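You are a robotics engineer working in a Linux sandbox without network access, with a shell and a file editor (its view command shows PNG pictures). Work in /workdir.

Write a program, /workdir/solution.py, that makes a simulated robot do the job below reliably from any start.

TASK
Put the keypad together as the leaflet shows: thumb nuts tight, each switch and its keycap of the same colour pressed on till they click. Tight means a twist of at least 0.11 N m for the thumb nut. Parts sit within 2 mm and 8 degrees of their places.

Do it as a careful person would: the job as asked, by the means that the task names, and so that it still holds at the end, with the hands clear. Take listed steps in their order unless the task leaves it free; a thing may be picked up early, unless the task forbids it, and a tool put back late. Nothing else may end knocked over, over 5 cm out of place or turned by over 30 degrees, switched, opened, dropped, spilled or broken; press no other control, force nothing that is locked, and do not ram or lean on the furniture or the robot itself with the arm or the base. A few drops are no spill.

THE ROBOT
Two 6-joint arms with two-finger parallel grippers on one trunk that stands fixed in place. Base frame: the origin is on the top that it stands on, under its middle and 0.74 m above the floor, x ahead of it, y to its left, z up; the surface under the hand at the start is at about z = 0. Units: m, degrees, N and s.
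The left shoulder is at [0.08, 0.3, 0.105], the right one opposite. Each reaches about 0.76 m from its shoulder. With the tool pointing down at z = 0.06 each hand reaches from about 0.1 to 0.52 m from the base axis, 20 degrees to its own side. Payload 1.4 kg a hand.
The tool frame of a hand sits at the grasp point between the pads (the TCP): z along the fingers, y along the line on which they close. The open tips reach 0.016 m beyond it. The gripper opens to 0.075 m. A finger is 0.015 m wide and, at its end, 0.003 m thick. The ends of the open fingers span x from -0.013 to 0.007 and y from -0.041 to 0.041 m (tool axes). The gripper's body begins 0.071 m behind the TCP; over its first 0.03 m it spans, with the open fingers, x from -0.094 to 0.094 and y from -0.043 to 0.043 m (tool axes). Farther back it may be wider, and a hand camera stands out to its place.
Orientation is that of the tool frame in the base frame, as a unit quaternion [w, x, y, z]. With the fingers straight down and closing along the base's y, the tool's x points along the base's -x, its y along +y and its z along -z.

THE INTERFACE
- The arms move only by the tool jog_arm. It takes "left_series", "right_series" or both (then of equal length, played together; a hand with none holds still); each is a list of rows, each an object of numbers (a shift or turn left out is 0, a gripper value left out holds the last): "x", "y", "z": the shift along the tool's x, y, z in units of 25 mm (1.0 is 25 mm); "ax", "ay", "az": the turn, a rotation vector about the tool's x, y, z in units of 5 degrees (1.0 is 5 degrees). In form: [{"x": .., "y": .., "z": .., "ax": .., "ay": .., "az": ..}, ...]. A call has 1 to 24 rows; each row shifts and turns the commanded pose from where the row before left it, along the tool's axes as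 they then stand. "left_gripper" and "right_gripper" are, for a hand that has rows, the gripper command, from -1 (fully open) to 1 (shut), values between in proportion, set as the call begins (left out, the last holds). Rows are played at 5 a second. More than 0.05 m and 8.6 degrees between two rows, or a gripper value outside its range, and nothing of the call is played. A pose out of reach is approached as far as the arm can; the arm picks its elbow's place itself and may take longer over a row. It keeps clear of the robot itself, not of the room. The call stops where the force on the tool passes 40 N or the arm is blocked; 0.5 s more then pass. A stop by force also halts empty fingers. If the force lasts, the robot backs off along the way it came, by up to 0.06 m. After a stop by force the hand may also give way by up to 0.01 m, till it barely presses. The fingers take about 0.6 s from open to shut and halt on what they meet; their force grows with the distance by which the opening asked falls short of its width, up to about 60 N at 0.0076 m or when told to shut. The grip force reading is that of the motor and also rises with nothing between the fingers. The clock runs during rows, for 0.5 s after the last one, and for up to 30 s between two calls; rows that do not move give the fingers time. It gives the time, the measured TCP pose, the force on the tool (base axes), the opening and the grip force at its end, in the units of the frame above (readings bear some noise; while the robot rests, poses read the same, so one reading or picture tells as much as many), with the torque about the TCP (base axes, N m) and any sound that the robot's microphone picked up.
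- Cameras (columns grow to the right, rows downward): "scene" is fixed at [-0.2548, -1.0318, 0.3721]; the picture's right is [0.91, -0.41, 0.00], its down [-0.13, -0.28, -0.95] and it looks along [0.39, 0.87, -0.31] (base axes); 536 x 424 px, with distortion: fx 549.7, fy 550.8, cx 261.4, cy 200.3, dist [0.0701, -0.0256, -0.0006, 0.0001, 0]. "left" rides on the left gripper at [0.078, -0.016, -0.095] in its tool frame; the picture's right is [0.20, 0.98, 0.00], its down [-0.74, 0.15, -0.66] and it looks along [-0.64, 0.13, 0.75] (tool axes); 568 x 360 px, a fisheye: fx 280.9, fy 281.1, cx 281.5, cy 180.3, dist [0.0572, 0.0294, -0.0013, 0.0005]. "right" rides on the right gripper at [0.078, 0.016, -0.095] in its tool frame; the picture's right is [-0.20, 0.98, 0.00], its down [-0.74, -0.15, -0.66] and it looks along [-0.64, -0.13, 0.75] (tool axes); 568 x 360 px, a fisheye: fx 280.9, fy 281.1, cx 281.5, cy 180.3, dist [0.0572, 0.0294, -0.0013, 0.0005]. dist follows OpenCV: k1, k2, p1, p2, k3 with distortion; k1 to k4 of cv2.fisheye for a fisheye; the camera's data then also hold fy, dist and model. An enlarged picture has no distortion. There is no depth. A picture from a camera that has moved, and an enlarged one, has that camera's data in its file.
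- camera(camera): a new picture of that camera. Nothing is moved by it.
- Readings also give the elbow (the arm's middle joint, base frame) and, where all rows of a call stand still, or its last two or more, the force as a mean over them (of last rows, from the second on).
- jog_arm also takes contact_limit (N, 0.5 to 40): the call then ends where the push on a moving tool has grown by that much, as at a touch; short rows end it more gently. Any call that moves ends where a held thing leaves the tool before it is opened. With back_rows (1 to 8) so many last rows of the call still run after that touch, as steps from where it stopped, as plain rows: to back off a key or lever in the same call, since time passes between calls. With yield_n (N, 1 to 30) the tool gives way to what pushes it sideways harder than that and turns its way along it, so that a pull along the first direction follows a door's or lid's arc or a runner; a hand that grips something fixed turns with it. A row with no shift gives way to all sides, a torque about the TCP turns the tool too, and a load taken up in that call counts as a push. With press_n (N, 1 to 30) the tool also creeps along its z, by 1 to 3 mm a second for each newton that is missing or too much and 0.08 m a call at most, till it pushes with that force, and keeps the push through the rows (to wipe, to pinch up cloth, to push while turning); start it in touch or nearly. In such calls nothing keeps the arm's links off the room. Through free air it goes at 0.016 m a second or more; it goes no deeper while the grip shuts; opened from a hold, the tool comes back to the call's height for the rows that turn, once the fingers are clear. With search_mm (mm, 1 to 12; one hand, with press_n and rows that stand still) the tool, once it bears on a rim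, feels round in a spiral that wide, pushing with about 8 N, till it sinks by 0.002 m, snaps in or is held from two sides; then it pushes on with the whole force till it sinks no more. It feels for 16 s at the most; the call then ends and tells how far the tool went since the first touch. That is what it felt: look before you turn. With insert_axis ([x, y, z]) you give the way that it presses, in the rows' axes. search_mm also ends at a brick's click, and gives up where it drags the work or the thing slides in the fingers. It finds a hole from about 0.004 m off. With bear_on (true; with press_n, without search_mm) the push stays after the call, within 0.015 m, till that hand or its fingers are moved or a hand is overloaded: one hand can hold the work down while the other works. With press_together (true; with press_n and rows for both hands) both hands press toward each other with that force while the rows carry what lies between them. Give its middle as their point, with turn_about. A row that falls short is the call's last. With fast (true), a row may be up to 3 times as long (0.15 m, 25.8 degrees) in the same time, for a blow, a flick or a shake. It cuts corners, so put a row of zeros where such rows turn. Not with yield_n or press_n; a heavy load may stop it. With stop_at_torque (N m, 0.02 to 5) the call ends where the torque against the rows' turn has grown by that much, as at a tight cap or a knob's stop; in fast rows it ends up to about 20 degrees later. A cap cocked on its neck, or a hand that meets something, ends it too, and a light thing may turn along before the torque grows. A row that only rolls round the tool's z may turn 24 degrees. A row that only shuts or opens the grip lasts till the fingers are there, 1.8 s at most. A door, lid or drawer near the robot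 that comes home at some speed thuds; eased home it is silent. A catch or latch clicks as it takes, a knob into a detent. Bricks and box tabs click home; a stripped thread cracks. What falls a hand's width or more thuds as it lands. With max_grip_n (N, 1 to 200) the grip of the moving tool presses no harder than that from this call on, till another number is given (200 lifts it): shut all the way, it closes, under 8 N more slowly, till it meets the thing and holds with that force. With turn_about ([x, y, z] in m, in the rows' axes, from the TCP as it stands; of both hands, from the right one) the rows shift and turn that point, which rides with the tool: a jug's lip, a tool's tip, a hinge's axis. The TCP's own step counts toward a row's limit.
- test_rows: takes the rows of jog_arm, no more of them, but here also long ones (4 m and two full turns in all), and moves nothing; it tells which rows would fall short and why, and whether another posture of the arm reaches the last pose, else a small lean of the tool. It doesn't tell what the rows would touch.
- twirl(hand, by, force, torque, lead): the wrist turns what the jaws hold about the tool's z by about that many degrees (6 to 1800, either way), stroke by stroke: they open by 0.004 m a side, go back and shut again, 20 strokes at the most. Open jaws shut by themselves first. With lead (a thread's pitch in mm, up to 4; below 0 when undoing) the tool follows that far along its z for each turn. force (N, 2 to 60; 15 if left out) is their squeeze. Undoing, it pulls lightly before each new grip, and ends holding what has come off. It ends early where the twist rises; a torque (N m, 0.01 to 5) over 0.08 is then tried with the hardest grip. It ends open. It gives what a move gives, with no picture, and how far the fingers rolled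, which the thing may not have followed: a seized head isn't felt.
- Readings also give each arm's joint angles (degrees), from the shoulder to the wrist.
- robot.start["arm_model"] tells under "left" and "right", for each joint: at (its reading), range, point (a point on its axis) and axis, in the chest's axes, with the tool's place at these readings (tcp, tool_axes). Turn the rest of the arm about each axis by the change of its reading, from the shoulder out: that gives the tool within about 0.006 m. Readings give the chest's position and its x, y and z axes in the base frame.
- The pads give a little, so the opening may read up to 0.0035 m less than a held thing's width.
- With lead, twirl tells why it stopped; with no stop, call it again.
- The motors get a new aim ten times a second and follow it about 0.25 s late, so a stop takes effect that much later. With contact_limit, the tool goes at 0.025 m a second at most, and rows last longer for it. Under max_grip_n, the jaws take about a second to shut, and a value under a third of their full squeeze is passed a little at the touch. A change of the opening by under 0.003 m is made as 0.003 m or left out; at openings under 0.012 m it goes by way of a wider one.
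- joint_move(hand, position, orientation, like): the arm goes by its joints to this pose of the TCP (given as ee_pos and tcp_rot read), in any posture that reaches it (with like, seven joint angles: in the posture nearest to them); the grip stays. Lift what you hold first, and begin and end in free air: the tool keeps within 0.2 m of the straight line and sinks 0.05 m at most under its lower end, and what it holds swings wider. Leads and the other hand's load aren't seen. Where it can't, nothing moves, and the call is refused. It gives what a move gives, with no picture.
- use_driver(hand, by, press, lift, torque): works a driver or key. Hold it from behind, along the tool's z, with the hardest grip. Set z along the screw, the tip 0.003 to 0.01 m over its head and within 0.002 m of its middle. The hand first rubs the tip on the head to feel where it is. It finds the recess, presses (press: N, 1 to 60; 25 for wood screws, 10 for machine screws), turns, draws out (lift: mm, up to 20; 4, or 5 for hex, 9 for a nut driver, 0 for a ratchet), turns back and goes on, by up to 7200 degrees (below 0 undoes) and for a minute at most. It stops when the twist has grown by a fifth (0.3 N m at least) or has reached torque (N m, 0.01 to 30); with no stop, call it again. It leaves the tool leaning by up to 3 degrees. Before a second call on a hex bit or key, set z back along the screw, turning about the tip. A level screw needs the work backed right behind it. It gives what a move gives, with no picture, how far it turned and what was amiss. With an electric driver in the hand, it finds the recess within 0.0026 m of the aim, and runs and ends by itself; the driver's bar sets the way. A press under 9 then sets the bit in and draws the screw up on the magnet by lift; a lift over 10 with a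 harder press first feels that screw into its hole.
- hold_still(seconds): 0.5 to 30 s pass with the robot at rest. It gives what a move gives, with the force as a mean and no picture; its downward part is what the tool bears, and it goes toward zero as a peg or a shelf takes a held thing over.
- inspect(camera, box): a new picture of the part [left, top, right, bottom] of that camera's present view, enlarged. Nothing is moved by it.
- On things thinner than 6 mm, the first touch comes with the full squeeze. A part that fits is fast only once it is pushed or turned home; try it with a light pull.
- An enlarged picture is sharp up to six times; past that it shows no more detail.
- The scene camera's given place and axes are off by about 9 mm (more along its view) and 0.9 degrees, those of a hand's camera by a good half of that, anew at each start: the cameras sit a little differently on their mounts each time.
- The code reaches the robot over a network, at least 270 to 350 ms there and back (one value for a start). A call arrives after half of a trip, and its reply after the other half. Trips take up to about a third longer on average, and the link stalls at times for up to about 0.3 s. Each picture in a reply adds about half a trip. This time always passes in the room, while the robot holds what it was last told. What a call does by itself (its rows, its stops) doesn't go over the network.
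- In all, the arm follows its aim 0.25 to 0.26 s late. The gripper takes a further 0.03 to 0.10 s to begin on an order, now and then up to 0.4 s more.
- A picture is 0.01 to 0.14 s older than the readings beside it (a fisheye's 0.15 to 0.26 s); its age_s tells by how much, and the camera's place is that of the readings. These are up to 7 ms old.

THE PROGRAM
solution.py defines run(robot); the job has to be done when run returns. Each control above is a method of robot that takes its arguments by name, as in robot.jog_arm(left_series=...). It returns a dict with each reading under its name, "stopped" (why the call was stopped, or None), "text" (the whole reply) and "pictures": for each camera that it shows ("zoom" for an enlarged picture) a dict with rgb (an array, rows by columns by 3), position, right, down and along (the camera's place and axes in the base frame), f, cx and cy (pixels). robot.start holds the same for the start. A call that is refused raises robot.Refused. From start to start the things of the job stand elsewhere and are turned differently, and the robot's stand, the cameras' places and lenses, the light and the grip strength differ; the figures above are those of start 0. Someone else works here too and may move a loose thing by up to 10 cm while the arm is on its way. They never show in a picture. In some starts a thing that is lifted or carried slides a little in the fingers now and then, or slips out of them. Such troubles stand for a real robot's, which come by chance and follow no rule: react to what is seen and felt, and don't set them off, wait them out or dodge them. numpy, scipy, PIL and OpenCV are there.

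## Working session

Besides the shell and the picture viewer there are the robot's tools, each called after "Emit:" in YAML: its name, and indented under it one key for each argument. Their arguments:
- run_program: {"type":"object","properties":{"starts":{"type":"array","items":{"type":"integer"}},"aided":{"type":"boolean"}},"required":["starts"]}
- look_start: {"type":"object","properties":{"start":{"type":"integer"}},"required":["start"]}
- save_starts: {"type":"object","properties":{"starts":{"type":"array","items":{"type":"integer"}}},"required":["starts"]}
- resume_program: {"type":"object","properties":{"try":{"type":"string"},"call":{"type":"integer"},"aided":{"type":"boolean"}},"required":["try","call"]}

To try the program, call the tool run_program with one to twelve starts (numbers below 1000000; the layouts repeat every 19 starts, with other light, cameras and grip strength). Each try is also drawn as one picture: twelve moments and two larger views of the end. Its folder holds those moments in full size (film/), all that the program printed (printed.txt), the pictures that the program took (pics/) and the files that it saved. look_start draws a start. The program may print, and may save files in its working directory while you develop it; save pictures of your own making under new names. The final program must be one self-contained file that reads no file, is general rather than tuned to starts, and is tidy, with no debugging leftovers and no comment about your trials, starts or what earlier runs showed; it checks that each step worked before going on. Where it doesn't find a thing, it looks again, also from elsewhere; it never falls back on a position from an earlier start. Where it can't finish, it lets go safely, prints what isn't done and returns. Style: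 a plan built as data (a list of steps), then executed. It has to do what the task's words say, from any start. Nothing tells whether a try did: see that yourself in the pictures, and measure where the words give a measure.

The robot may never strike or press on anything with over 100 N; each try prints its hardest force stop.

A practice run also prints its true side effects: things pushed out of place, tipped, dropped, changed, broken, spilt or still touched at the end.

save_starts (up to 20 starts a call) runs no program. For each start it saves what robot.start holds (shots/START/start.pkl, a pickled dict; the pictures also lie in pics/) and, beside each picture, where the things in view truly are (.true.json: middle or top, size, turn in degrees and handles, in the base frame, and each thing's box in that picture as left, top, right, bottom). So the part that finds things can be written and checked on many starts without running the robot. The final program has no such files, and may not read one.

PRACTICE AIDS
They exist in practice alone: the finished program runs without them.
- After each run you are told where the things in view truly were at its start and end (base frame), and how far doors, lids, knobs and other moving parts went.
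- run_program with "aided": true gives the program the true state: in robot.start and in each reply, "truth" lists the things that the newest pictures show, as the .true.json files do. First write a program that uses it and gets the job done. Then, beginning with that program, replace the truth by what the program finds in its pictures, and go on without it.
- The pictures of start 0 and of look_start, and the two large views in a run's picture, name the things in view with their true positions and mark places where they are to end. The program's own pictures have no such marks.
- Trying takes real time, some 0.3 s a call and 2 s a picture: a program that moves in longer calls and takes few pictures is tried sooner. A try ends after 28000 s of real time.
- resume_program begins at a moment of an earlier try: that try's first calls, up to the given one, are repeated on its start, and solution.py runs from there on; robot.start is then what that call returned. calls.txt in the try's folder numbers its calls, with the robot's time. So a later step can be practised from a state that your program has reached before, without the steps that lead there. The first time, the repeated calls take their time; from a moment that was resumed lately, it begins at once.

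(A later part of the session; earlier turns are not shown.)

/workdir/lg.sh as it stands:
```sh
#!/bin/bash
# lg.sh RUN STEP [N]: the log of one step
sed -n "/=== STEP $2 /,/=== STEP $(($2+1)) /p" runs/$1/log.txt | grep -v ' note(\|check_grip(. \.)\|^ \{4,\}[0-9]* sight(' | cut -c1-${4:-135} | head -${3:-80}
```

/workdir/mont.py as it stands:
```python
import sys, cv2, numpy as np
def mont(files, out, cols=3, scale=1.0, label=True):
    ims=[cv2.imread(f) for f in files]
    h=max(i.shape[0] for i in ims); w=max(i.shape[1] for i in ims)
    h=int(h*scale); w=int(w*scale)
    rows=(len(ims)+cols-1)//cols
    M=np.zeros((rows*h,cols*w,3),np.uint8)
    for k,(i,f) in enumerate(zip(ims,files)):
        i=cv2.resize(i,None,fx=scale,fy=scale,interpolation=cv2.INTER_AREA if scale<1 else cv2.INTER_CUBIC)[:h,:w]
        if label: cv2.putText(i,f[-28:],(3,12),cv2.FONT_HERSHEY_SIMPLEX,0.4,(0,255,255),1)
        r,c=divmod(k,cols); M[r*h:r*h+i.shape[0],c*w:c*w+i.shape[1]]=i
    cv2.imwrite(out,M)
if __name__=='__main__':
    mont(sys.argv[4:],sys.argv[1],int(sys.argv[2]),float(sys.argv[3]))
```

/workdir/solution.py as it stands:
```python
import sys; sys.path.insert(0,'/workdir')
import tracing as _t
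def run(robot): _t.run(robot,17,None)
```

```bash
cd /workdir; cat src/j_hands.py src/k_job.py; cat tracing.py
```

```text
# ---------------------------------------------------------------- what the hands do

STATIONS = [(azimuth, radius, height, roll) for azimuth in range(-75, 121, 15) for roll in (-90, 0, 90)
            for radius, height in ((0.27, 0.15), (0.33, 0.11))]
AIMS = ((0, 0), (0.7, 0), (-0.7, 0), (0, 0.7), (0, -0.7))
LAG = 4.0
TWIST = 0.2
PITCH = 0.8


class Hands:
    """The things that the arms can do. Each raises Trouble where it finds that it didn't work."""

    def __init__(self, link, things):
        self.link, self.things, self.case = link, things, things[0]
        self.arms = [Arm(link, name) for name in ("left", "right")]
        self.room = Room(self.arms)
        self.planner, self.lookout = Planner(self.room, things), Lookout(self.room, things)

    # ---- getting about

    def go(self, arm, goal, space=None):
        """Go to a posture by a safe route."""
        load = load_points(arm.part.shape, arm.grip) if arm.part else None
        for route in itertools.islice((space or self.planner.space()).routes(arm, goal, arm.opening, load), 8):
            poses = arm.path(route)
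            if arm.can_trace(poses):
                arm.trace(poses)
                return
        raise Trouble(f"the {arm.name} arm finds no safe way")

    def park(self, arm):
        if np.abs(arm.q - arm.parking).max() > 8:
            self.go(arm, arm.parking)

    def travel(self, arm, T):
        """Bring the tool to a pose in free air, with the other arm out of the way."""
        self.park(next(other for other in self.arms if other is not arm))
        goal = arm.joints(T, 0)
        if goal is None:
            raise Trouble(f"a pose is out of the {arm.name} arm's reach")
        if np.any(np.greater(gap(arm.pose, T), (0.02, 10))):
            self.go(arm, goal)
        if gap(arm.pose, T)[0] > 0.05:
            raise Trouble(f"the {arm.name} arm didn't arrive")
        arm.move(T, rest=1)

    # ---- looking about

    def wake(self):
        """Draw the arms in, find how their cameras sit, and look over the whole table."""
        self.room.views += [HandView(arm.lens, arm) for arm in self.arms]
        self.room.chart(self.things)
        for arm in self.arms:
            for azimuth in (0, -25, -50):
                if not arm.mount_known:
                    self.travel(arm, arm.station(azimuth, 0.24, 0.14))
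                    arm.parking = arm.q if azimuth == 0 else arm.parking
                    arm.find_mount()
        self.search(self.things, whole=True)
        self.planner.margin = 0.009
        space = self.planner.space()
        for arm in self.arms:
            places = [arm.station(azimuth, 0.23, 0.14) for azimuth in (25, 10, 0, -15)]
            arm.parking = arm.joints(min(places, key=lambda T: round(space.cost(arm, [T], 0.04) / 2, 0)))

    def search(self, things, whole=False):
        """Look from place after place, first near where they were, till these things are found."""
        points = GROUND[::5, ::5]
        reach = np.min([np.linalg.norm(points - arm.chain.foot, axis=-1) for arm in self.arms], 0)
        worth = 1.0 * ((reach > 0.07) & (reach < 0.62) & (points[..., 0] > -0.04))
        for thing in things:
            if thing.sighting and not thing.found:
                worth *= 1 + 40 * np.exp(-0.5 * (np.linalg.norm(points - thing.middle, axis=-1) / 0.07) ** 2)
        stations = [(arm, T, arm.overlooks(T, points)) for arm in self.arms
                    for T in (arm.station(*station) for station in STATIONS)]
        self.lookout.no_parts.clear()
        for _ in range(36):
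            missing = [thing for thing in things if not thing.found]
            if not missing and not whole:
                break
            space, weight = self.planner.space(), worth * np.where(self.room.tall[::5, ::5] < 0.15, 1, 0.15)
            gains = [(weight * shown).sum() / (1 + norm(T[:3, 3] - arm.pose[:3, 3])) for arm, T, shown in stations]
            safe = (k for k in np.argsort(gains)[::-1] if space.cost(stations[k][0], [stations[k][1]], 0.02) < 8)
            best = next(safe, None)
            if best is None or (not missing and gains[best] < 110):
                break
            arm, T, shown = stations.pop(best)
            with contextlib.suppress(Trouble):
                if not arm.part and arm.opening > 0.016:
                    arm.open(0.013)
                self.travel(arm, T)
                self.lookout.scan(arm)
                worth *= 1 - 0.9 * shown
        self.room.chart(self.things, afresh=True)

    def find(self, things):
        """Those of the things whose places are known, looking for them if none is."""
        if not any(thing.found for thing in things):
            self.search(things[:1])
        if not any(thing.found for thing in things):
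            raise Trouble(f"the {things[0]} isn't to be found")
        return [thing for thing in things if thing.found]

    # ---- picking up and putting down

    def approach(self, arm, thing, grasp):
        """Stand off from a thing and look at it; tell whether it lies as expected."""
        expected = grasp.on(resting(thing))
        self.travel(arm, expected @ shift(z=-STAND_OFF))
        arm.open(HANDLING[thing.kind].opening)
        thing.found = self.lookout.confirm(arm, thing)
        return thing.found and np.all(np.less(gap(expected, grasp.on(resting(thing))), (0.012, 12)))

    def pick(self, arm, thing, grasp):
        """Take a thing that the hand stands off from, and lift it."""
        handling = HANDLING[thing.kind]
        for back in (0.02, 0.007):
            expected = grasp.on(resting(thing))
            arm.settle(expected @ shift(z=-back), 1.5 * MM, 2)
            thing.found = self.lookout.confirm(arm, thing, 0.008, learn=False)
            if not thing.found or np.any(np.greater(gap(expected, grasp.on(resting(thing))), (0.008, 15))):
                raise Trouble(f"the {thing} isn't where it was")
        T = grasp.on(resting(thing))
        self.planner.failed.append((arm, T))
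        arm.settle(T)
        grip = inv(arm.pose) @ thing.T
        arm.shut(handling.squeeze)
        if not -6 < arm.opening / MM - handling.width < 4:
            raise Trouble(f"the fingers didn't close on the {thing}")
        arm.part, arm.grip = thing, shift(y=-apply(grip, thing.shape.middle)[1]) @ grip
        arm.rise(0.015 if thing is self.case else 0.028)
        self.lookout.check_grip(arm)
        self.planner.failed.pop()

    def lower(self, arm, P):
        """Let the held part down toward a pose till something bears it. Gives how far the tool then lags (mm)."""
        tool = P @ inv(arm.grip)
        sent = arm.pose[2, 3]
        while tool[2, 3] - 0.01 < arm.pose[2, 3] < sent + LAG * MM:
            sent -= 2 * MM
            arm.move(raised(blend(arm.pose, at_height(tool, arm.pose[2, 3]), 0.3), -2 * MM))
        return (arm.pose[2, 3] - sent) / MM

    def let_go(self, arm, lag=0.0):
        """Stop pushing, open and draw back."""
        if lag > 1:
            arm.move(raised(arm.pose, (lag - 1) * MM))
        if arm.part:
            arm.part.left_by(arm)
        arm.part = None
        arm.open(arm.opening + 0.012)
        arm.rise(0.03)

    def put_down(self, arm, P):
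        T = P @ inv(arm.grip)
        self.travel(arm, raised(T, 0.02))
        arm.settle(raised(T, 0.006), 2 * MM, 2)
        self.let_go(arm, self.lower(arm, P))

    # ---- working on the keypad

    def miss(self, arm, site):
        """The held part's pose seen from its site, and how far it is to the side and over it (mm)."""
        self.lookout.sight(arm, afresh=False)
        Q = inv(self.case.T @ site) @ arm.pose @ arm.grip
        ends = np.outer((-1, 1), X) * 0.8 * arm.part.shape.corners[:, 0].max() * (arm.part.kind != "nut")
        return Q, np.linalg.norm((apply(Q, ends) - ends)[:, :2], axis=1).max() / MM, Q[2, 3] / MM

    def seat(self, arm, site):
        """Bring the held part onto its site. Gives the tool's lag there, or None if the case or the grip changed."""
        part, handling, before = arm.part, HANDLING[arm.part.kind], self.case.T @ site @ inv(arm.grip)
        aside = shift(y=0.04 * np.sign(apply(inv(self.case.T), arm.chain.foot)[1]) * (part.kind == "plate"))
        self.travel(arm, raised(self.case.T @ aside @ site, (handling.rim + 15) * MM) @ inv(arm.grip))
        self.lookout.sight(arm)
        if np.any(np.greater(gap(before, self.case.T @ site @ inv(arm.grip)), (0.02, 8))):
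            return None
        for height in (15, 7)[part.kind != "plate":]:
            arm.move(self.case.T @ site @ shift(z=(handling.rim + height) * MM) @ inv(arm.grip), rest=1)
        for aim in AIMS:
            sideways = inv(site) @ inv(self.case.T) @ arm.pose
            lag = self.feed(arm, site @ pose(p=sideways[:3, :2] @ aim * (MM, MM, 0)))
            if lag is not None:
                return lag
        raise Trouble(f"the {part} doesn't go onto its seat")

    def feed(self, arm, site):
        """Steer the held part down by sight, easing off whenever it bears on the rim askew.

        Gives the tool's lag (mm) once the part is in, or None with the part lifted off again.
        """
        handling, sent = HANDLING[arm.part.kind], np.inf
        for look in range(22):
            Q, aside, over = self.miss(arm, site)
            free, caught = over > handling.rim + 1.2, over < handling.rim - 1.5
            sent = over if free or not look else min(sent, over)
            lag, true = over - sent, caught or aside < handling.play + 0.02 * look
            if over < handling.rest + 1.6 and (lag > 2.5 or over < handling.rest - 1.5):
                return lag
            if lag > 6.5:
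                break
            if true:
                down = np.clip(over - handling.rim - 0.5, 2.5, 4) + 1.5 * caught
            else:
                down = np.clip(over - handling.rim - 0.8 * aside, 0, 4) + min(2 - lag, 0)
            sent -= down
            beyond = 0 if true else -0.4 * MM * unit(Q[:3, 3] * (1, 1, 0))
            step = pose(blend(Q, np.eye(4), 0.8 if free else 0.3)[:3, :3], beyond + (over - down) * MM * Z)
            arm.move(self.case.T @ site @ step @ inv(arm.grip), rest=1)
        arm.move(raised(arm.pose, (lag + 6) * MM), rest=1)
        threaded = arm.part.kind == "nut" and self.miss(arm, site)[2] < min(over + 0.8, handling.rim)
        if threaded:
            arm.move(raised(arm.pose, -6 * MM))
        return 0.0 if threaded else None

    def press_home(self, arm, part):
        """Push a part down till it clicks or a firm push is spent, then ease off."""
        snaps, calls = self.link.snaps, 0
        try:
            while self.link.snaps == snaps and calls < 3:
                calls += 1
                arm.press(30, 10)
                if arm.force[2] > 27:
                    break
            if self.link.snaps == snaps and arm.force[2] < 32:
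                arm.move(raised(arm.pose, -5 * MM), step=0.002, rest=2, may_stop=True)
        finally:
            part.fast = part.fast or self.link.snaps > snaps
            for _ in range(calls + 1):
                if arm.force[2] > 9:
                    arm.press(2, 12)

    def tap(self, part):
        """Push a key down with the tips of the shut fingers."""
        rise = part.shape.corners[:, 2].max() - HANDLING[part.kind].tip * MM
        options = list(itertools.product(self.arms, grasps(part.kind)))
        _, arm, grasp = self.planner.best_grasp(self.planner.space(), raised(part.T, rise), options,
                                                lambda arm, grasp: abs(grasp.lean) / 4 + softness(arm, part.T))
        if arm is None:
            raise Trouble(f"the {part} is out of reach")
        arm.shut(30)
        for height in (0.015, 0.006):
            self.travel(arm, raised(part.T, rise + height) @ grasp.T)
            self.lookout.sight(arm, afresh=height > 0.01)
        arm.settle(raised(part.T, rise + 0.002) @ grasp.T, tries=2)
        self.press_home(arm, part)
        arm.rise(0.02)
        arm.open(HANDLING[part.kind].opening)
        return arm

    def screw_down(self, arm, nut, in_hand):
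        """Turn a nut on its stud stroke by stroke, till it takes a twist well over the one asked."""
        handling, idle = HANDLING["nut"], [0.05]
        _, first, last = self.planner.arc(self.planner.seating_space(), arm, nut.T)

        def hold(degrees):
            return nut.T @ Grasp("nut", degrees).T

        def turned():
            return first - 90 + wrap(heading(-(inv(nut.T) @ arm.pose)[:3, 0]) - first + 90)

        def sweep(start, end, **options):
            turns = np.linspace(start, end, int(abs(end - start) / 8.1) + 2)
            return arm.trace([arm.aim(hold(degrees)) for degrees in turns], **options)

        if not in_hand:
            self.travel(arm, raised(hold(first), 0.025))
            arm.open(handling.opening)
        for stroke in range(int(3600 / (first - last))):
            if stroke or not in_hand:
                if stroke % 3 == in_hand:
                    arm.play([STILL])
                    self.lookout.sight(arm, nut, afresh=not stroke)
                arm.settle(hold(first), tries=3)
            arm.shut(200)
            if not 0.012 < arm.opening < 0.021:
                raise Trouble("the fingers didn't close on the nut")
            start = turned()
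            stiff = sweep(start, last, may_stop=True, stop_at_torque=0.1) or arm.twist > np.median(idle) + 0.08
            idle += [arm.twist] * (not stiff)
            for degrees in turned() - np.arange(0, 42, 3) if stiff else ():
                if arm.twist < np.median(idle) + TWIST and degrees > last - 12:
                    sweep(degrees, degrees - 3)
            tight = arm.twist >= np.median(idle) + TWIST
            height = nut.site[2, 3] / MM - PITCH * (start - turned()) / 360
            nut.site = at_height(nut.site, max(height, handling.seat) * MM)
            arm.open(handling.opening)
            if tight:
                return
            sweep(turned(), first)
        raise Trouble("the nut doesn't get tight")


# ---------------------------------------------------------------- the job

@dataclass(frozen=True)
class Step:
    """What is done to which part, and where along the case (mm)."""
    action: str
    kind: str
    colour: str = None
    x: float = 0.0

    def __str__(self):
        return " ".join(filter(None, (self.action, "the", self.colour, self.kind)))


PLAN = [Step("stand", "case"),
        Step("lay", "board"),
        Step("lay", "plate"),
        *(Step("tighten", "nut", "brass", x) for x in STUDS),
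        *(Step("click", "switch", colour, x) for colour, x in zip(COLOURS, HOLES)),
        *(Step("click", "keycap", colour, x) for colour, x in zip(COLOURS, HOLES))]
TRIES = 8


class Job:
    """Carries out steps. An action goes on from whatever state a trouble has left."""

    def __init__(self, robot, plan):
        self.plan, self.things = plan, [Thing(step.kind, step.colour) for step in plan]
        self.case, self.link = self.things[0], Link(robot)
        self.hands = Hands(self.link, self.things)
        self.planner, self.lookout = self.hands.planner, self.hands.lookout
        self.placed = {}

    def do(self, step):
        """Try a step till it has worked; tell whether it has."""
        for _ in range(TRIES):
            try:
                getattr(self, step.action)(step)
                return True
            except Trouble as trouble:
                print(f"{step}: {trouble}")
                self.recover()
        return False

    def recover(self):
        """Take stock of what the hands hold, and get them clear."""
        for arm in self.hands.arms:
            with contextlib.suppress(Trouble):
                arm.play([STILL] * 2)
                if arm.part and arm.opening < 0.003:
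                    arm.part.left_by(arm)
                    arm.part.found, arm.part = False, None
                if not arm.part and arm.pose[2, 3] < 0.06:
                    self.hands.let_go(arm)
                elif arm.pose[2, 3] < 0.06:
                    arm.rise(0.02)
                if arm.part and (arm.part is self.case or not arm.grip_score):
                    self.put_aside(arm)

    def put_aside(self, arm):
        step = self.plan[self.things.index(arm.part)]
        P = self.planner.on_floor(self.case) if arm.part is self.case else self.planner.put_down_pose(arm, step)
        self.hands.put_down(arm, P)

    def stand(self, step):
        """Find everything, and see to it that the case stands where all of it can be worked on."""
        if not self.hands.room.views:
            self.hands.wake()
        self.hands.find([self.case])
        move = self.planner.case_move(self.plan[1:])
        if move:
            arm, grasp, goal = move
            if not self.hands.approach(arm, self.case, grasp):
                raise Trouble("the case isn't where it was")
            self.hands.pick(arm, self.case, grasp)
            self.hands.put_down(arm, goal)
            self.lookout.sight(arm)

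    def fetch(self, step):
        """The arm that holds the step's part, after picking it up if need be."""
        for _ in range(6):
            for arm in self.hands.arms:
                if arm.part:
                    return arm
            loose = [thing for thing in self.things if (thing.kind, thing.colour) == (step.kind, step.colour)
                     and thing.site is None]
            thing, arm, grasp = self.planner.choose(step, self.hands.find(loose))
            if thing is None:
                for thing in loose:
                    thing.found = False
                raise Trouble("there is no way to take it")
            if self.hands.approach(arm, thing, grasp):
                self.hands.pick(arm, thing, grasp)
        raise Trouble("it isn't where it was")

    def bring(self, step):
        """Get the step's part onto its seat, by way of other places if need be. Gives the tool's lag there."""
        relays = 0
        for _ in range(6):
            self.hands.find([self.case])
            arm = self.fetch(step)
            cost, site = self.planner.ending(self.planner.seating_space(), arm, step, arm.grip, self.case.T)
            if site is None or (cost > DETOUR and relays < 2 and cost > DETOUR + self.planner.least(step, self.case.T)):
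                relays += 1
                self.hands.put_down(arm, self.planner.put_down_pose(arm, step))
                continue
            lag = self.hands.seat(arm, site)
            if lag is not None:
                part, arm.part = arm.part, None
                part.case, part.site = self.case, raised(site, HANDLING[step.kind].rest * MM)
                self.placed[step] = arm, part
                return lag
        raise Trouble("it can't be brought to its seat")

    def check(self, step, aside, tilt):
        """See that the step's part lies on its seat, and give its height over it (mm). Else it is loose again."""
        arm, part = self.placed[step]
        T, view = self.lookout.locate_on_case(arm, part)
        if T is not None:
            off = (T[:3, 3] - site_of(step)[:3, 3]) / MM
            if norm(off[:2]) < aside and gap(T, part.site)[1] < tilt:
                return off[2]
        part.seen(view, part.T if T is None else self.case.T @ T, moved=True)
        part.site, part.found, part.fast, part.stops = None, T is not None, False, 0
        del self.placed[step]
        raise Trouble("it doesn't lie on its seat")

    def lay(self, step):
        if step not in self.placed:
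            lag = self.bring(step)
            self.hands.let_go(self.placed[step][0], lag)
        self.check(step, 1.3, 2.0)

    def tighten(self, step):
        in_hand = step not in self.placed
        if in_hand:
            self.bring(step)
        else:
            self.check(step, 2.0, 8.0)
        arm, nut = self.placed[step]
        while nut.stops < 2:
            self.hands.screw_down(arm, nut, in_hand)
            in_hand, nut.stops = False, nut.stops + 1
            self.hands.let_go(arm)
            height = self.check(step, 2.0, 8.0)
            nut.site = at_height(nut.site, site_of(step)[2, 3] + (height > 1.8) * height * MM)
            if height <= 1.8:
                return
        raise Trouble("it is tight but not down")

    def click(self, step):
        if step not in self.placed:
            self.bring(step)
            arm, part = self.placed[step]
            arm.shut(200)
            self.hands.press_home(arm, part)
            self.hands.let_go(arm)
        part = self.placed[step][1]
        self.check(step, 2.0, 8.0)
        if not part.fast:
            self.placed[step] = self.hands.tap(part), part
            self.check(step, 2.0, 8.0)
        if not part.fast:
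            raise Trouble("it hasn't clicked")
        part.site = at_height(part.site, site_of(step)[2, 3])

    def withdraw(self):
        """Put down whatever is held and take the hands away."""
        for arm in self.hands.arms:
            with contextlib.suppress(Trouble):
                if arm.part:
                    self.put_aside(arm)
        for arm in self.hands.arms:
            with contextlib.suppress(Trouble):
                self.hands.park(arm)


def run(robot):
    job = Job(robot, PLAN)
    undone = list(itertools.dropwhile(job.do, PLAN))
    job.withdraw()
    print("Not done: " + ", ".join(map(str, undone)) if undone else "The keypad is put together.")
"""dev: tracing hooks around lib"""
import lib,builtins,time,os,pickle,traceback
from lib import *
from lib import _f
T0=time.time()
def log(*a,**k):
    with open('log.txt','a') as f: builtins.print(*a,**k,file=f)
lib.print=lambda *a: (log('PRINT',*a),builtins.print(*a))
class D: n=0; depth=0; truth={}; k=0; job=None; pics=True
_call=Link.call
def call(s,control,**k):
    r=_call(s,control,**k); D.n+=1
    for t in r.get('truth') or []:
        D.truth[t['name']]=t
    extra=[l for l in r['text'].split('\n') if not l.startswith(('t:','left_','right_','chest','left joints','right joints','truth')) and 'its own' not in l and 'stops so far' not in l]
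    if control=='test_rows': extra=[l for l in extra if 'fall short' in l]
    if control=='camera': extra=[]
    if extra or r['stopped']: log('  '*D.depth+'[%d %s]'%(D.n,control),r['stopped'],[e[:160] for e in extra])
    s.readings.pop('pictures',None); s.readings.pop('truth',None)
    return r
Link.call=call
Link.__getstate__=lambda s:{k:v for k,v in s.__dict__.items() if k!='robot'}
def brief(x):
    if isinstance(x,Arm): return x.name[0].upper()
    if isinstance(x,np.ndarray) and x.shape==(4,4): return '<%.0f %.0f %.0f h%.0f t%.0f>'%(*(x[:3,3]*1e3),heading(x[:3,0]),min(angle(x[:3,2],Z),angle(x[:3,2],-Z)))
    if isinstance(x,Grasp): return 'g(%d,%d,%d)'%(x.yaw,x.lean,x.offset)
    if isinstance(x,(float,np.floating)): return '%.3g'%x
    if isinstance(x,(list,tuple)): return '['+' '.join(map(brief,x[:4]))+']'
    if isinstance(x,(View,Space)): return '.'
    if isinstance(x,Fit): return '%.2f'%x.score
    return str(x)[:60]
def hook(cls,name,after=None,quiet=False):
    f=cls.__dict__[name]; static=isinstance(f,staticmethod); f=f.__func__ if static else f
    def g(*a,**k):
        t=time.process_time(); head='%s(%s)'%(name,' '.join(map(brief,a[0 if static or cls is Arm else 1:])))
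        if not quiet: log('  '*D.depth+'%d %s'%(D.n,head))
        D.depth+=1
        try: r=f(*a,**k)
        except Trouble as e: log('  '*D.depth+'!!',name,e); raise
        finally: D.depth-=1
        t=time.process_time()-t
        if quiet: log('  '*D.depth+'%d %s'%(D.n,head),'->',brief(r),after(r,*a) if after else '','cpu %.1f'%t if t>1.5 else '')
        elif after: log('  '*D.depth+'  =',after(r,*a))
        return r
    setattr(cls,name,staticmethod(g) if static else g)
def save(view,items,tag):
    os.makedirs('dbg',exist_ok=True); im=None
    for sh,T,hid in items: im=draw(view,sh,T,hid,im)
    if im is None: im=np.uint8(255*(view.rgb[:,:,::-1]/255.)**0.7)
    cv2.imwrite(f'dbg/{D.n:04d}_{tag}.jpg',im,[1,90])
_refit=lib.refit
def refit(view,thing,T,hiders=(),shape=None,*more):
    f=_refit(view,thing,T,hiders,shape,*more); tag=str(thing).replace(' ','_')
    save(view,[(shape or thing.shape,f.T,view.hiders+list(hiders))],tag)
    log('  '*D.depth+'%d refit %s %.2f n%.0f d'%(D.n,thing,f.score,f.seen),six(inv(T)@f.T).round(1))
    if f.score<0.8: dump(view,(thing.kind,thing.colour,T,list(hiders),shape),tag)
    return f
def dump(view,data,tag):
    v=View({'f':1,'cx':0,'cy':0},None); v.__dict__.update({k:x for k,x in view.__dict__.items() if k not in('arm','smoothed','colours','cues','ground')})
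    pickle.dump((v,data),open(f'dbg/{D.n:04d}_{tag}.pkl','wb'))
lib.refit=refit
_rec=lib.recognise
def recognise(view,hue,near,kinds=SMALL,hiders=()):
    k,f=_rec(view,hue,near,kinds,hiders)
    if len(kinds)>1:
        save(view,[(SHAPES[k],f.T,view.hiders)] if k else [],'rec'); log('  '*D.depth+'%d rec hue %.0f'%(D.n,hue),(near*1e3).round(),k,'%.2f'%f.score,brief(f.T),'tilt %.0f'%angle(f.T[:3,2],Z))
    return k,f
lib.recognise=recognise
def fr(a): r=a.link.readings; return 'F%s w%.1f'%(r[a.name+'_ft_force'],a.opening/MM)
hook(Arm,'find_mount',lambda r,a:(a.mount_known,six(a.stated_mount@inv(a.mount))),True)
hook(Arm,'shut',lambda r,a,*_:fr(a),True); hook(Arm,'press',lambda r,a,*_:(fr(a),'z %.1f'%(a.pose[2,3]/MM)),True)
hook(Arm,'open',lambda r,a,*_:fr(a)+' tw %.2f'%a.twist,True)
hook(Arm,'settle',lambda r,a,T,*_:six(inv(T)@a.pose).round(1),True)
for n in('choose','put_down_pose','case_move'): hook(Planner,n,None,True)
hook(Lookout,'note',lambda r,s,t,*_:brief(t.T),True)
hook(Lookout,'check_grip',lambda r,s,a,*_:(six(inv(a.grip)).round(1),round(a.grip_score,2)),True)
hook(Lookout,'sight',lambda r,s,a,*_:(save(r,[(s.model(s.case),s.case.T,r.hiders)]+([(a.part.shape,r.tool@a.grip,r.hiders[:1])] if a.part else []),'sight'),'%.2f'%s.case.score)[1],True)
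hook(Lookout,'locate_on_case',lambda r,s,a,p:None if r[0] is None else six(inv(p.site)@r[0]).round(1),True)
hook(Lookout,'scan',lambda r,s,a:(save(s.room.views[-1],[],'scan'),[str(t) for t in s.things if not t.found].__len__(),a.errors[3:6].round(1))[1:])
for n in('travel','park'): hook(Hands,n,None,True) if n=='travel' else None
for n in('search','approach','pick','put_down','seat','tap','screw_down'): hook(Hands,n)
hook(Hands,'feed',lambda r,s,a,*_:(r,fr(a)))
hook(Hands,'lower',lambda r,s,a,g,*_:fr(a),True)
_miss=Hands.miss
def ms(s,a,site):
    r=_miss(s,a,site); log('  '*D.depth+'%d miss'%D.n,six(r[0]).round(1),'%.2f'%r[1],fr(a)); return r
Hands.miss=ms
_trace=Arm.trace
def tr(s,poses,rest=0,**o):
    r=_trace(s,poses,rest,**o)
    if 'stop_at_torque' in o or (s.opening<0.02 and s.opening>0.014 and not s.part and len(poses)==2 and s.pose[2,3]<0.06): log('  '*D.depth+'twist %.2f'%s.twist,fr(s))
    return r
Arm.trace=tr
def chart_picture(job,name):
    r=job.hands.room; sp=job.planner.space(); im=np.zeros(CELLS+(3,),np.uint8)
    im[r.bare]=(60,120,60); im[r.floor>0]=(130,170,190); im[sp.low>0.009]=(255,255,255); im[r.tall>0]=(0,0,160); im[r.tall>0.06]=(0,100,200); im[r.tall>5]=(80,40,40)
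    cv2.imwrite(name,im[::-1,::-1])
_do=Job.do
def do(s,step):
    k=s.plan.index(step); D.job=s
    if k:
        for v in s.hands.room.views: v.smoothed={}
        if k in(1,2,3,4,5,8,11,14): pickle.dump((s,D.n),open(f'step{k}.pkl','wb'))
    log('=== STEP',k,step,'call',D.n,'t %.0f real %.0f'%(s.link.readings['t'],time.time()-T0))
    r=_do(s,step)
    if k==0: chart_picture(s,'chart.png'); log([(str(t),brief(t.T)) if t.found else (str(t),None) for t in s.things])
    return r
Job.do=do
def run(robot,last=99,resume=None):
    try:
        if resume:
            job,D.n=pickle.load(open(resume,'rb')); job.link.robot=robot; first=int(resume.split('step')[-1][:-4])
        else: job,first=Job(robot,PLAN),0
        undone=list(itertools.dropwhile(job.do,job.plan[first:last])); job.withdraw(); log('UNDONE',len(undone),'call',D.n,'real %.0f'%(time.time()-T0)); builtins.print('undone',len(undone))
    except Exception: log(traceback.format_exc()); builtins.print(traceback.format_exc()[-300:])
```

```bash
cd /workdir; pkill -f mem.txt; cat > head.txt <<'E'
"""Puts the keypad together: board and plate into the case, thumb nuts tight, switches and keycaps clicked on.

The job is PLAN, a list of steps. The parts are found by fitting their shapes to the pictures of the hands'
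cameras, and are steered onto their seats by sight, since the arms' readings are not exact enough for that.
"""
E
cat > build.sh <<'E'
#!/bin/bash
cd /workdir; cat head.txt src/*.py > solution.py; python -m py_compile solution.py && wc -l solution.py
E
chmod +x build.sh; cat lib.py; for s in 5 8; do echo "---- $s"; grep -n "STEP\|PRINT" runs/036_start$s/log.txt | head -30; done; ./lg.sh 036_start5 1 60
```

```text
"""dev: all of src + debugging helpers"""
import pickle,glob,os,sys,time
for _f in sorted(glob.glob('/workdir/src/*.py')): exec(compile(open(_f).read(),_f,'exec'))
np.set_printoptions(precision=2,suppress=True,linewidth=200)
def draw(view,shape,T,hiders=(),im=None,col=(0,255,255),s=1):
    if im is None:
        im=view.rgb[:,:,::-1].copy(); im=cv2.resize(np.uint8(255*(im/255.)**0.7),None,fx=s,fy=s,interpolation=cv2.INTER_CUBIC)
    i,o=visible_edges(view,shape,T,hiders)
    for u in view.project(apply(T,shape.points[i])):
        u=(u+0.5)*s-0.5; cv2.circle(im,(int(round(u[0]*16)),int(round(u[1]*16))),8,col,-1,cv2.LINE_AA,4)
    return im
def grid(ims,cols,out,scale=1):
    h=max(i.shape[0] for i in ims); w=max(i.shape[1] for i in ims); rows=(len(ims)+cols-1)//cols
    M=np.zeros((rows*h,cols*w,3),np.uint8)
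    for k,i in enumerate(ims):
        r,c=divmod(k,cols); M[r*h:r*h+i.shape[0],c*w:c*w+i.shape[1]]=i
    if scale!=1: M=cv2.resize(M,None,fx=scale,fy=scale,interpolation=cv2.INTER_AREA)
    cv2.imwrite(out,M)
def crop(im,u,half,s=1):
    u=np.int32(np.array(u)*s); h=int(half*s); p=cv2.copyMakeBorder(im,h,h,h,h,cv2.BORDER_CONSTANT)
    u=np.clip(u,0,np.array(im.shape[1::-1])); return p[u[1]:u[1]+2*h,u[0]:u[0]+2*h]
def load(run):
    L=pickle.load(open(run+'/log.pkl','rb'))
    for p in L[1]: p['rgb']=cv2.imdecode(p['rgb'],1)
    return L
def tpose(t): return pose(rot(Z*t['yaw']*DEG),[*t['centre'][:2],t['foot_top_z'][0]])
def six(T): return np.r_[T[:3,3]*1e3,rotvec(T[:3,:3])/DEG].round(2)
---- 5
1:=== STEP 0 stand the case call 0 t 0 real 0
108:=== STEP 1 lay the board call 146 t 180 real 154
125:PRINT lay the board: the fingers didn't close on the board
144:PRINT lay the board: the fingers didn't close on the board
163:PRINT lay the board: the fingers didn't close on the board
182:PRINT lay the board: the fingers didn't close on the board
201:PRINT lay the board: the fingers didn't close on the board
220:PRINT lay the board: the fingers didn't close on the board
239:PRINT lay the board: the fingers didn't close on the board
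258:PRINT lay the board: the fingers didn't close on the board
---- 8
1:=== STEP 0 stand the case call 0 t 0 real 0
150:=== STEP 1 lay the board call 196 t 269 real 230
204:=== STEP 2 lay the plate call 228 t 304 real 263
221:PRINT lay the plate: the fingers didn't close on the plate
246:PRINT lay the plate: the fingers didn't close on the plate
256:PRINT lay the plate: there is no way to take it
264:PRINT lay the plate: there is no way to take it
271:PRINT lay the plate: there is no way to take it
278:PRINT lay the plate: there is no way to take it
285:PRINT lay the plate: there is no way to take it
292:PRINT lay the plate: there is no way to take it
=== STEP 1 lay the board call 146 t 180 real 154
146 choose(lay the board [board]) -> [board L g(180,0,30)]  
146 approach(L board g(180,0,30))
  151 travel(L <448 424 74 h-90 t0>) -> None  
  152 open(L 0.042) -> None F[0.2, 0.5, -1.0] w42.3 tw 0.00 
  153 refit board 1.04 n537 d [-1.2  4.5 -0.1 -0.2 -0.2  0. ]
153 pick(L board g(180,0,30))
  154 settle(L <452 427 49 h-90 t0> 0.0015 2) -> None [-0.8 -0.6 -0.9  0.2 -0.1 -0.1] 
  155 refit board 1.03 n537 d [ 0.  -0.2 -0.3 -0.1  0.1  0. ]
  156 settle(L <452 427 36 h-90 t0> 0.0015 2) -> None [ 0.1  1.1 -0.3 -0.  -0.  -0. ] 
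  157 refit board 1.04 n537 d [ 0.1 -0.1  0.1 -0.1 -0.1  0. ]
  159 settle(L <452 427 29 h-90 t0>) -> None [-0.1 -0.2  0.  -0.   0.1 -0. ] 
  160 shut(L 40) -> None F[1.8, -0.1, 0.3] w0.0 
  !! pick the fingers didn't close on the board
PRINT lay the board: the fingers didn't close on the board
162 open(L 0.012) -> None F[0.9, -1.0, 0.8] w12.0 tw 0.00 
163 settle(L <451 426 57 h-90 t0> 0.006 3) -> None [-0.5 -0.9  4.3 -0.5  0.2  0. ] 
164 choose(lay the board [board]) -> [board L g(0,0,30)]  
164 approach(L board g(0,0,30))
  167 travel(L <452 484 74 h90 t0>) -> None  
  168 open(L 0.042) -> None F[0.3, 0.9, 0.3] w42.0 tw 0.03 
  169 refit board 1.04 n536 d [-7.2 -4.8  0.4  0.2 -0.2 -0.2]
169 pick(L board g(0,0,30))
  171 settle(L <448 490 49 h90 t0> 0.0015 2) -> None [ 0.2 -0.9 -1.  -0.1 -0.1 -0.2] 
  172 refit board 1.03 n537 d [-1.5 -0.9  0.1 -0.1 -0.   0.4]
  174 settle(L <447 491 36 h90 t0> 0.0015 2) -> None [-0.3  0.4  1.4  0.1 -0.  -0.2] 
  175 refit board 1.04 n537 d [ 0.9  0.4  0.3  0.1  0.1 -0.2]
  176 settle(L <447 490 30 h90 t0>) -> None [ 0.3 -0.6 -0.1  0.2 -0.1 -0. ] 
  177 shut(L 40) -> None F[-1.7, -0.7, -1.6] w0.0 
  !! pick the fingers didn't close on the board
PRINT lay the board: the fingers didn't close on the board
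179 open(L 0.012) -> None F[-0.1, -0.6, 0.0] w12.0 tw -0.04 
180 settle(L <447 491 59 h90 t0> 0.006 3) -> None [-1.   0.1  4.   0.4 -0.1  0. ] 
181 choose(lay the board [board]) -> [board L g(180,0,18)]  
181 approach(L board g(180,0,18))
  184 travel(L <447 444 75 h-90 t0>) -> None  
  185 open(L 0.042) -> None F[-0.4, -1.0, -0.2] w42.0 tw -0.03 
  186 refit board 1.05 n536 d [ 3.   3.  -0.6 -0.3  0.1  0.1]
186 pick(L board g(180,0,18))
  188 settle(L <450 442 49 h-90 t0> 0.0015 2) -> None [ 0.8  0.4  2.3 -0.4 -0.  -0.1] 
  189 refit board 1.03 n537 d [ 1.6  0.7 -0.2  0.   0.2 -0.3]
  190 settle(L <451 440 36 h-90 t0> 0.0015 2) -> None [-0.4  0.5 -0.9  0.1 -0.  -0.1] 
  191 refit board 1.03 n537 d [ 0.2 -0.1  0.2 -0.  -0.1 -0. ]
  195 settle(L <450 440 29 h-90 t0>) -> None [ 0.3 -0.   1.6 -0.   0.1  0.2] 
  196 shut(L 40) -> None F[0.9, 0.3, 0.1] w0.0 
  !! pick the fingers didn't close on the board
PRINT lay the board: the fingers didn't close on the board
198 open(L 0.012) -> None F[0.7, 0.9, -0.2] w12.0 tw 0.01 
199 settle(L <450 440 58 h-90 t0> 0.006 3) -> None [ 0.8  1.3  1.4 -0.2  0.1  0. ] 
200 choose(lay the board [board]) -> [board L g(0,0,-18)]  
200 approach(L board g(0,0,-18))
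  203 travel(L <450 438 74 h90 t0>) -> None  
  204 open(L 0.042) -> None F[0.9, 0.5, 1.1] w42.0 tw 0.00 
  205 refit board 0.88 n467 d [-2.3 -2.8 -0.   0.4  1.3  0.4]
205 pick(L board g(0,0,-18))
  207 settle(L <448 439 49 h90 t0> 0.0015 2) -> None [-0.2 -0.3 -0.3  0.1 -0.1  0.1] 
  208 refit board 1.06 n468 d [-2.6 -0.3  0.4 -0.5 -1.5 -0. ]
  210 settle(L <448 442 36 h90 t0> 0.0015 2) -> None [-0.  -1.   0.8  0.2 -0.1 -0.1] 
  211 refit board 1.06 n477 d [ 0.1  0.3 -0.   0.  -0.  -0. ]
  213 settle(L <448 442 29 h90 t0>) -> None [ 0.1  0.4 -0.  -0.1 -0.1  0.1] 
```

```bash
cd /workdir; ls runs/036_start5/dbg | sed -n 30,60p | tr '\n' ' '; grep -n "find_mount" runs/036_start*/log.txt; python mont.py v/a.png 3 1 runs/036_start5/dbg/0153_board.jpg runs/036_start5/dbg/0157_board.jpg runs/036_start5/dbg/0175_board.jpg; ls runs/036_start5 runs/036_start5/film
```

```text
0116_scan.jpg 0122_scan.jpg 0129_scan.jpg 0133_scan.jpg 0139_scan.jpg 0146_scan.jpg 0153_board.jpg 0155_board.jpg 0157_board.jpg 0169_board.jpg 0172_board.jpg 0175_board.jpg 0186_board.jpg 0189_board.jpg 0191_board.jpg 0205_board.jpg 0208_board.jpg 0211_board.jpg 0223_board.jpg 0226_board.jpg 0229_board.jpg 0243_board.jpg 0246_board.jpg 0249_board.jpg 0263_board.jpg 0265_board.jpg 0268_board.jpg 0282_board.jpg 0285_board.jpg 0287_board.jpg runs/036_start0/log.txt:4:6 find_mount(L) -> None (True, array([-2.99, -1.36, -0.99, -0.01, -0.79,  0.44])) 
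runs/036_start0/log.txt:7:12 find_mount(R) -> None (True, array([-9.05,  2.72,  6.58, -0.1 , -0.51,  0.33])) 
runs/036_start14/log.txt:4:6 find_mount(L) -> None (True, array([ 0.3 , -1.37,  1.44, -0.01,  0.08, -0.03])) 
runs/036_start14/log.txt:7:12 find_mount(R) -> None (True, array([-4.13,  0.7 ,  2.39,  0.58,  0.02, -0.04])) 
runs/036_start2/log.txt:4:6 find_mount(L) -> None (True, array([-6.28,  2.39, -6.5 , -0.07, -0.24, -0.5 ])) 
runs/036_start2/log.txt:7:12 find_mount(R) -> None (True, array([  2.14,  -1.89, -10.11,   0.04,  -0.13,   0.18])) 
runs/036_start4/log.txt:4:6 find_mount(L) -> None (True, array([ 0.62, -6.01,  0.31, -0.07, -0.27,  0.05])) 
runs/036_start4/log.txt:7:12 find_mount(R) -> None (True, array([ 3.19,  1.12, -5.09, -0.69,  0.32,  0.36])) 
runs/036_start5/log.txt:4:6 find_mount(L) -> None (False, array([-0.,  0.,  0.,  0.,  0.,  0.])) 
runs/036_start5/log.txt:7:12 find_mount(L) -> None (False, array([-0.,  0.,  0.,  0.,  0.,  0.])) 
runs/036_start5/log.txt:10:18 find_mount(L) -> None (False, array([-0.,  0.,  0.,  0.,  0.,  0.])) 
runs/036_start5/log.txt:13:26 find_mount(R) -> None (True, array([-11.16,   1.14,   6.11,  -0.04,  -0.62,   0.37])) 
runs/036_start8/log.txt:4:6 find_mount(L) -> None (True, array([-9.71,  5.89,  6.13, -0.09, -0.75, -0.07])) 
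runs/036_start8/log.txt:7:12 find_mount(R) -> None (False, array([ 0., -0., -0.,  0.,  0.,  0.])) 
runs/036_start8/log.txt:10:18 find_mount(R) -> None (False, array([ 0., -0., -0.,  0.,  0.,  0.])) 
runs/036_start8/log.txt:13:24 find_mount(R) -> None (False, array([ 0., -0., -0.,  0.,  0.,  0.])) 
runs/036_start5:
calls.txt
chart.png
dbg
film
film.png
log.txt
pics
printed.txt
solution.py
step1.pkl

runs/036_start5/film:
00_0s.png
01_22s.png
02_43s.png
03_61s.png
04_84s.png
05_107s.png
06_136s.png
07_171s.png
08_211s.png
09_250s.png
10_310s.png
11_376s.png
```

View /workdir/v/a.png

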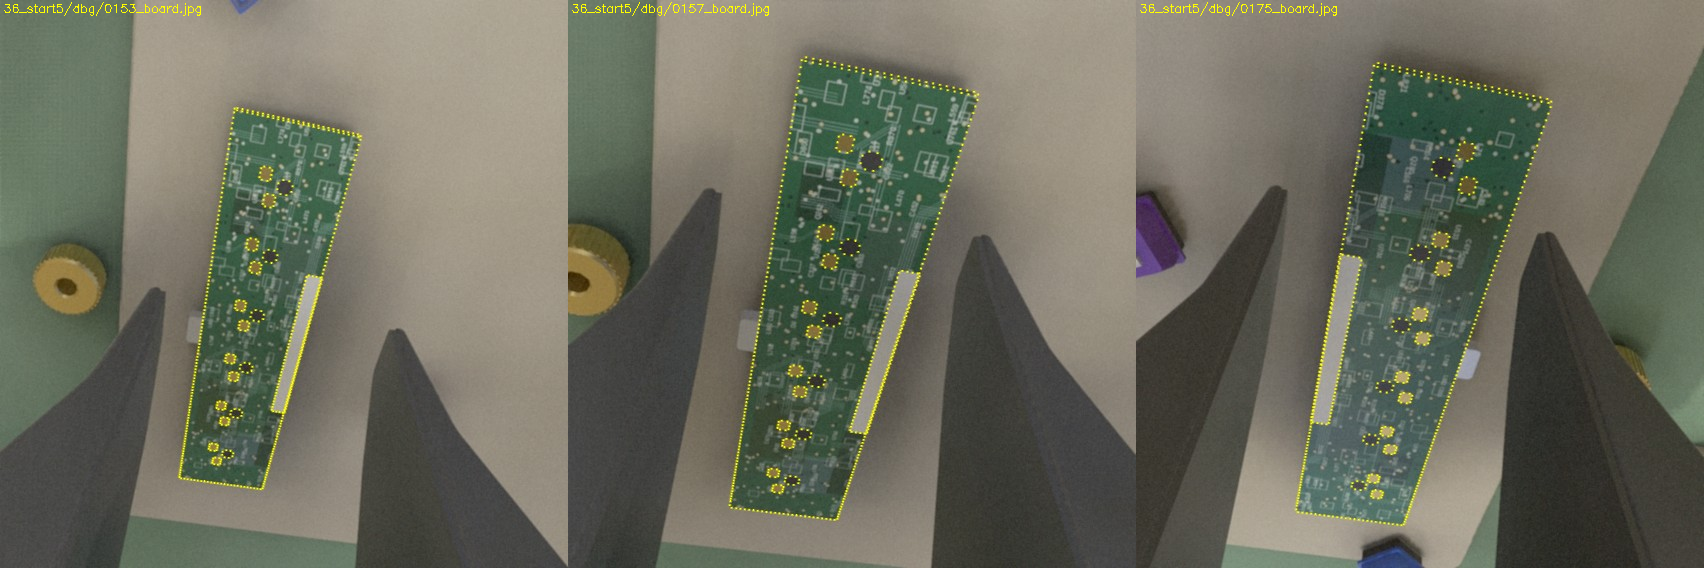

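```bash
cd /workdir; ls runs/036_start5/pics | head -20 | tr '\n' ' '; head -30 runs/036_start5/calls.txt | cut -c1-150; cat runs/036_start5/pics/$(ls runs/036_start5/pics | grep zoom.json | head -1); sed -n 1,12p runs/036_start5/log.txt; cat mont.py
```

```text
000_left.json 000_left.png 000_right.json 000_right.png 000_scene.json 000_scene.png 005_zoom.json 005_zoom.png 006_zoom.json 006_zoom.png 012_zoom.json 012_zoom.png 013_zoom.json 013_zoom.png 019_zoom.json 019_zoom.png 020_zoom.json 020_zoom.png 029_zoom.json 029_zoom.png 1 0.3 s test_rows
2 1.9 s jog_arm
3 3.2 s jog_arm
4 4.4 s jog_arm
5 4.7 s inspect
6 5.2 s inspect
7 6.0 s test_rows
8 7.4 s jog_arm
9 8.6 s jog_arm
10 9.6 s jog_arm
11 10.0 s inspect
12 10.5 s inspect
13 11.2 s test_rows
14 12.6 s jog_arm
15 13.8 s jog_arm
16 14.9 s jog_arm
17 15.2 s inspect
18 15.7 s inspect
19 16.4 s test_rows
20 18.5 s jog_arm
21 18.9 s test_rows
22 20.3 s jog_arm
23 21.5 s jog_arm
24 22.8 s jog_arm
25 23.1 s inspect
26 23.6 s inspect
27 25.6 s jog_arm
28 26.0 s test_rows
29 27.1 s jog_arm
30 28.3 s jog_arm
{"position": [0.2243, 0.2833, 0.2385], "right": [-0.2052, 0.9787, 0.007], "down": [0.7619, 0.1552, 0.6289], "along": [0.6144, 0.1344, -0.7775], "f": 1368.5, "cx": 677.8, "cy": 413.4, "age_s": 0.205}=== STEP 0 stand the case call 0 t 0 real 0
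3 travel(L <300 300 140 h180 t0>) -> None  
  4 open(L 0.07) -> None F[0.3, -0.9, -1.3] w69.9 tw -0.02 
6 find_mount(L) -> None (False, array([-0.,  0.,  0.,  0.,  0.,  0.])) 
9 travel(L <278 198 140 h155 t0>) -> None  
  10 open(L 0.07) -> None F[-0.2, 0.5, 0.2] w69.9 tw -0.05 
12 find_mount(L) -> None (False, array([-0.,  0.,  0.,  0.,  0.,  0.])) 
15 travel(L <214 116 140 h130 t0>) -> None  
  16 open(L 0.07) -> None F[-1.0, -0.4, 0.2] w69.9 tw 0.02 
18 find_mount(L) -> None (False, array([-0.,  0.,  0.,  0.,  0.,  0.])) 
23 travel(R <300 -300 140 h180 t0>) -> None  
  24 open(R 0.07) -> None F[0.9, -0.9, 0.9] w69.9 tw 0.00 
import sys, cv2, numpy as np
def mont(files, out, cols=3, scale=1.0, label=True):
    ims=[cv2.imread(f) for f in files]
    h=max(i.shape[0] for i in ims); w=max(i.shape[1] for i in ims)
    h=int(h*scale); w=int(w*scale)
    rows=(len(ims)+cols-1)//cols
    M=np.zeros((rows*h,cols*w,3),np.uint8)
    for k,(i,f) in enumerate(zip(ims,files)):
        i=cv2.resize(i,None,fx=scale,fy=scale,interpolation=cv2.INTER_AREA if scale<1 else cv2.INTER_CUBIC)[:h,:w]
        if label: cv2.putText(i,f[-28:],(3,12),cv2.FONT_HERSHEY_SIMPLEX,0.4,(0,255,255),1)
        r,c=divmod(k,cols); M[r*h:r*h+i.shape[0],c*w:c*w+i.shape[1]]=i
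    cv2.imwrite(out,M)
if __name__=='__main__':
    mont(sys.argv[4:],sys.argv[1],int(sys.argv[2]),float(sys.argv[3]))
```

```bash
cd /workdir; P=runs/036_start5/pics; Q=runs/036_start8/pics; ls $Q | grep png | sed -n 4,12p | tr '\n' ' '; python mont.py v/a.png 4 0.6 $P/005_zoom.png $P/006_zoom.png $P/012_zoom.png $P/013_zoom.png $(ls $Q/*zoom.png | sed -n 3,6p); ls shots | head -40 | tr '\n' ' '; cat x2.py
```

```text
005_zoom.png 006_zoom.png 012_zoom.png 013_zoom.png 019_zoom.png 020_zoom.png 026_zoom.png 027_zoom.png 033_right.png 0 1 10 11 12 13 14 15 16 17 18 19 2 20 21 22 23 24 25 26 27 28 29 3 30 31 32 33 34 35 36 37 38 4 5 6 7 8 9 import sys; sys.path.insert(0,'/workdir')
from tracing import *
def run(robot):
    link=Link(robot); arm=Arm(link,'left'); ch=arm.chain
    try:
        for k,(rad,lean) in enumerate(((0.22,0),(0.32,0),(0.42,-12))):
            T=arm.station(-40,rad,0.08,40*k)@turn(Y,lean); q=arm.joints(T); arm.trace(arm.path([q])); arm.move(T,rest=1)
            q=ch.solve(arm.read)
            P=lambda dq: ch.forward(q+np.array(dq,float))
            if k==1:
                for j in range(6):
                    e=np.eye(6)[j]*(1.5 if j<3 else 4); arm.trace([P(0*e),P(e),P(e),P(0*e)],rest=1); a=ch.solve(arm.read); arm.trace([P(0*e),P(-e),P(-e),P(0*e)],rest=1); b=ch.solve(arm.read)
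                    log('OFF band',j,(a-b).round(2))
            rate=(ch.solve(raised(arm.read,-0.005))-ch.solve(arm.read))/5; log('OFF rate',rad,rate.round(3))
            goal=arm.read; radial=unit((goal[:3,3]-ch.foot)*(1,1,0)); B=np.array([radial,np.cross(Z,radial),Z])
            for margins in ((0.6,0,0,0,0,0),(0.6,0.6,0.8,2,2,2)):
                sign=np.where(np.abs(rate)>0.01,np.sign(rate),1); out=[]
                for it in range(4):
                    g=pose(p=B.T@(1.3*(-1)**k,0.8,1)*MM)@goal
                    up=raised(g,0.006); pre=ch.forward(ch.solve(raised(g,0.012))-sign*margins)
                    arm.trace([arm.read,pre,pre,up,raised(g,0.003),g],rest=1); out.append(B@(arm.read-g)[:3,3]/MM)
                log('OFF stroke',margins,np.array(out).round(1).tolist(),six(inv(g)@arm.read)[3:])
                p0=arm.read; out=[]
                for it in range(4):
                    arm.trace([arm.read,raised(arm.read,-1.5*MM)]); out.append(B@(arm.read-p0)[:3,3]/MM)
                log('OFF   down',np.array(out).round(1).tolist())
    except Exception: log(traceback.format_exc())
```

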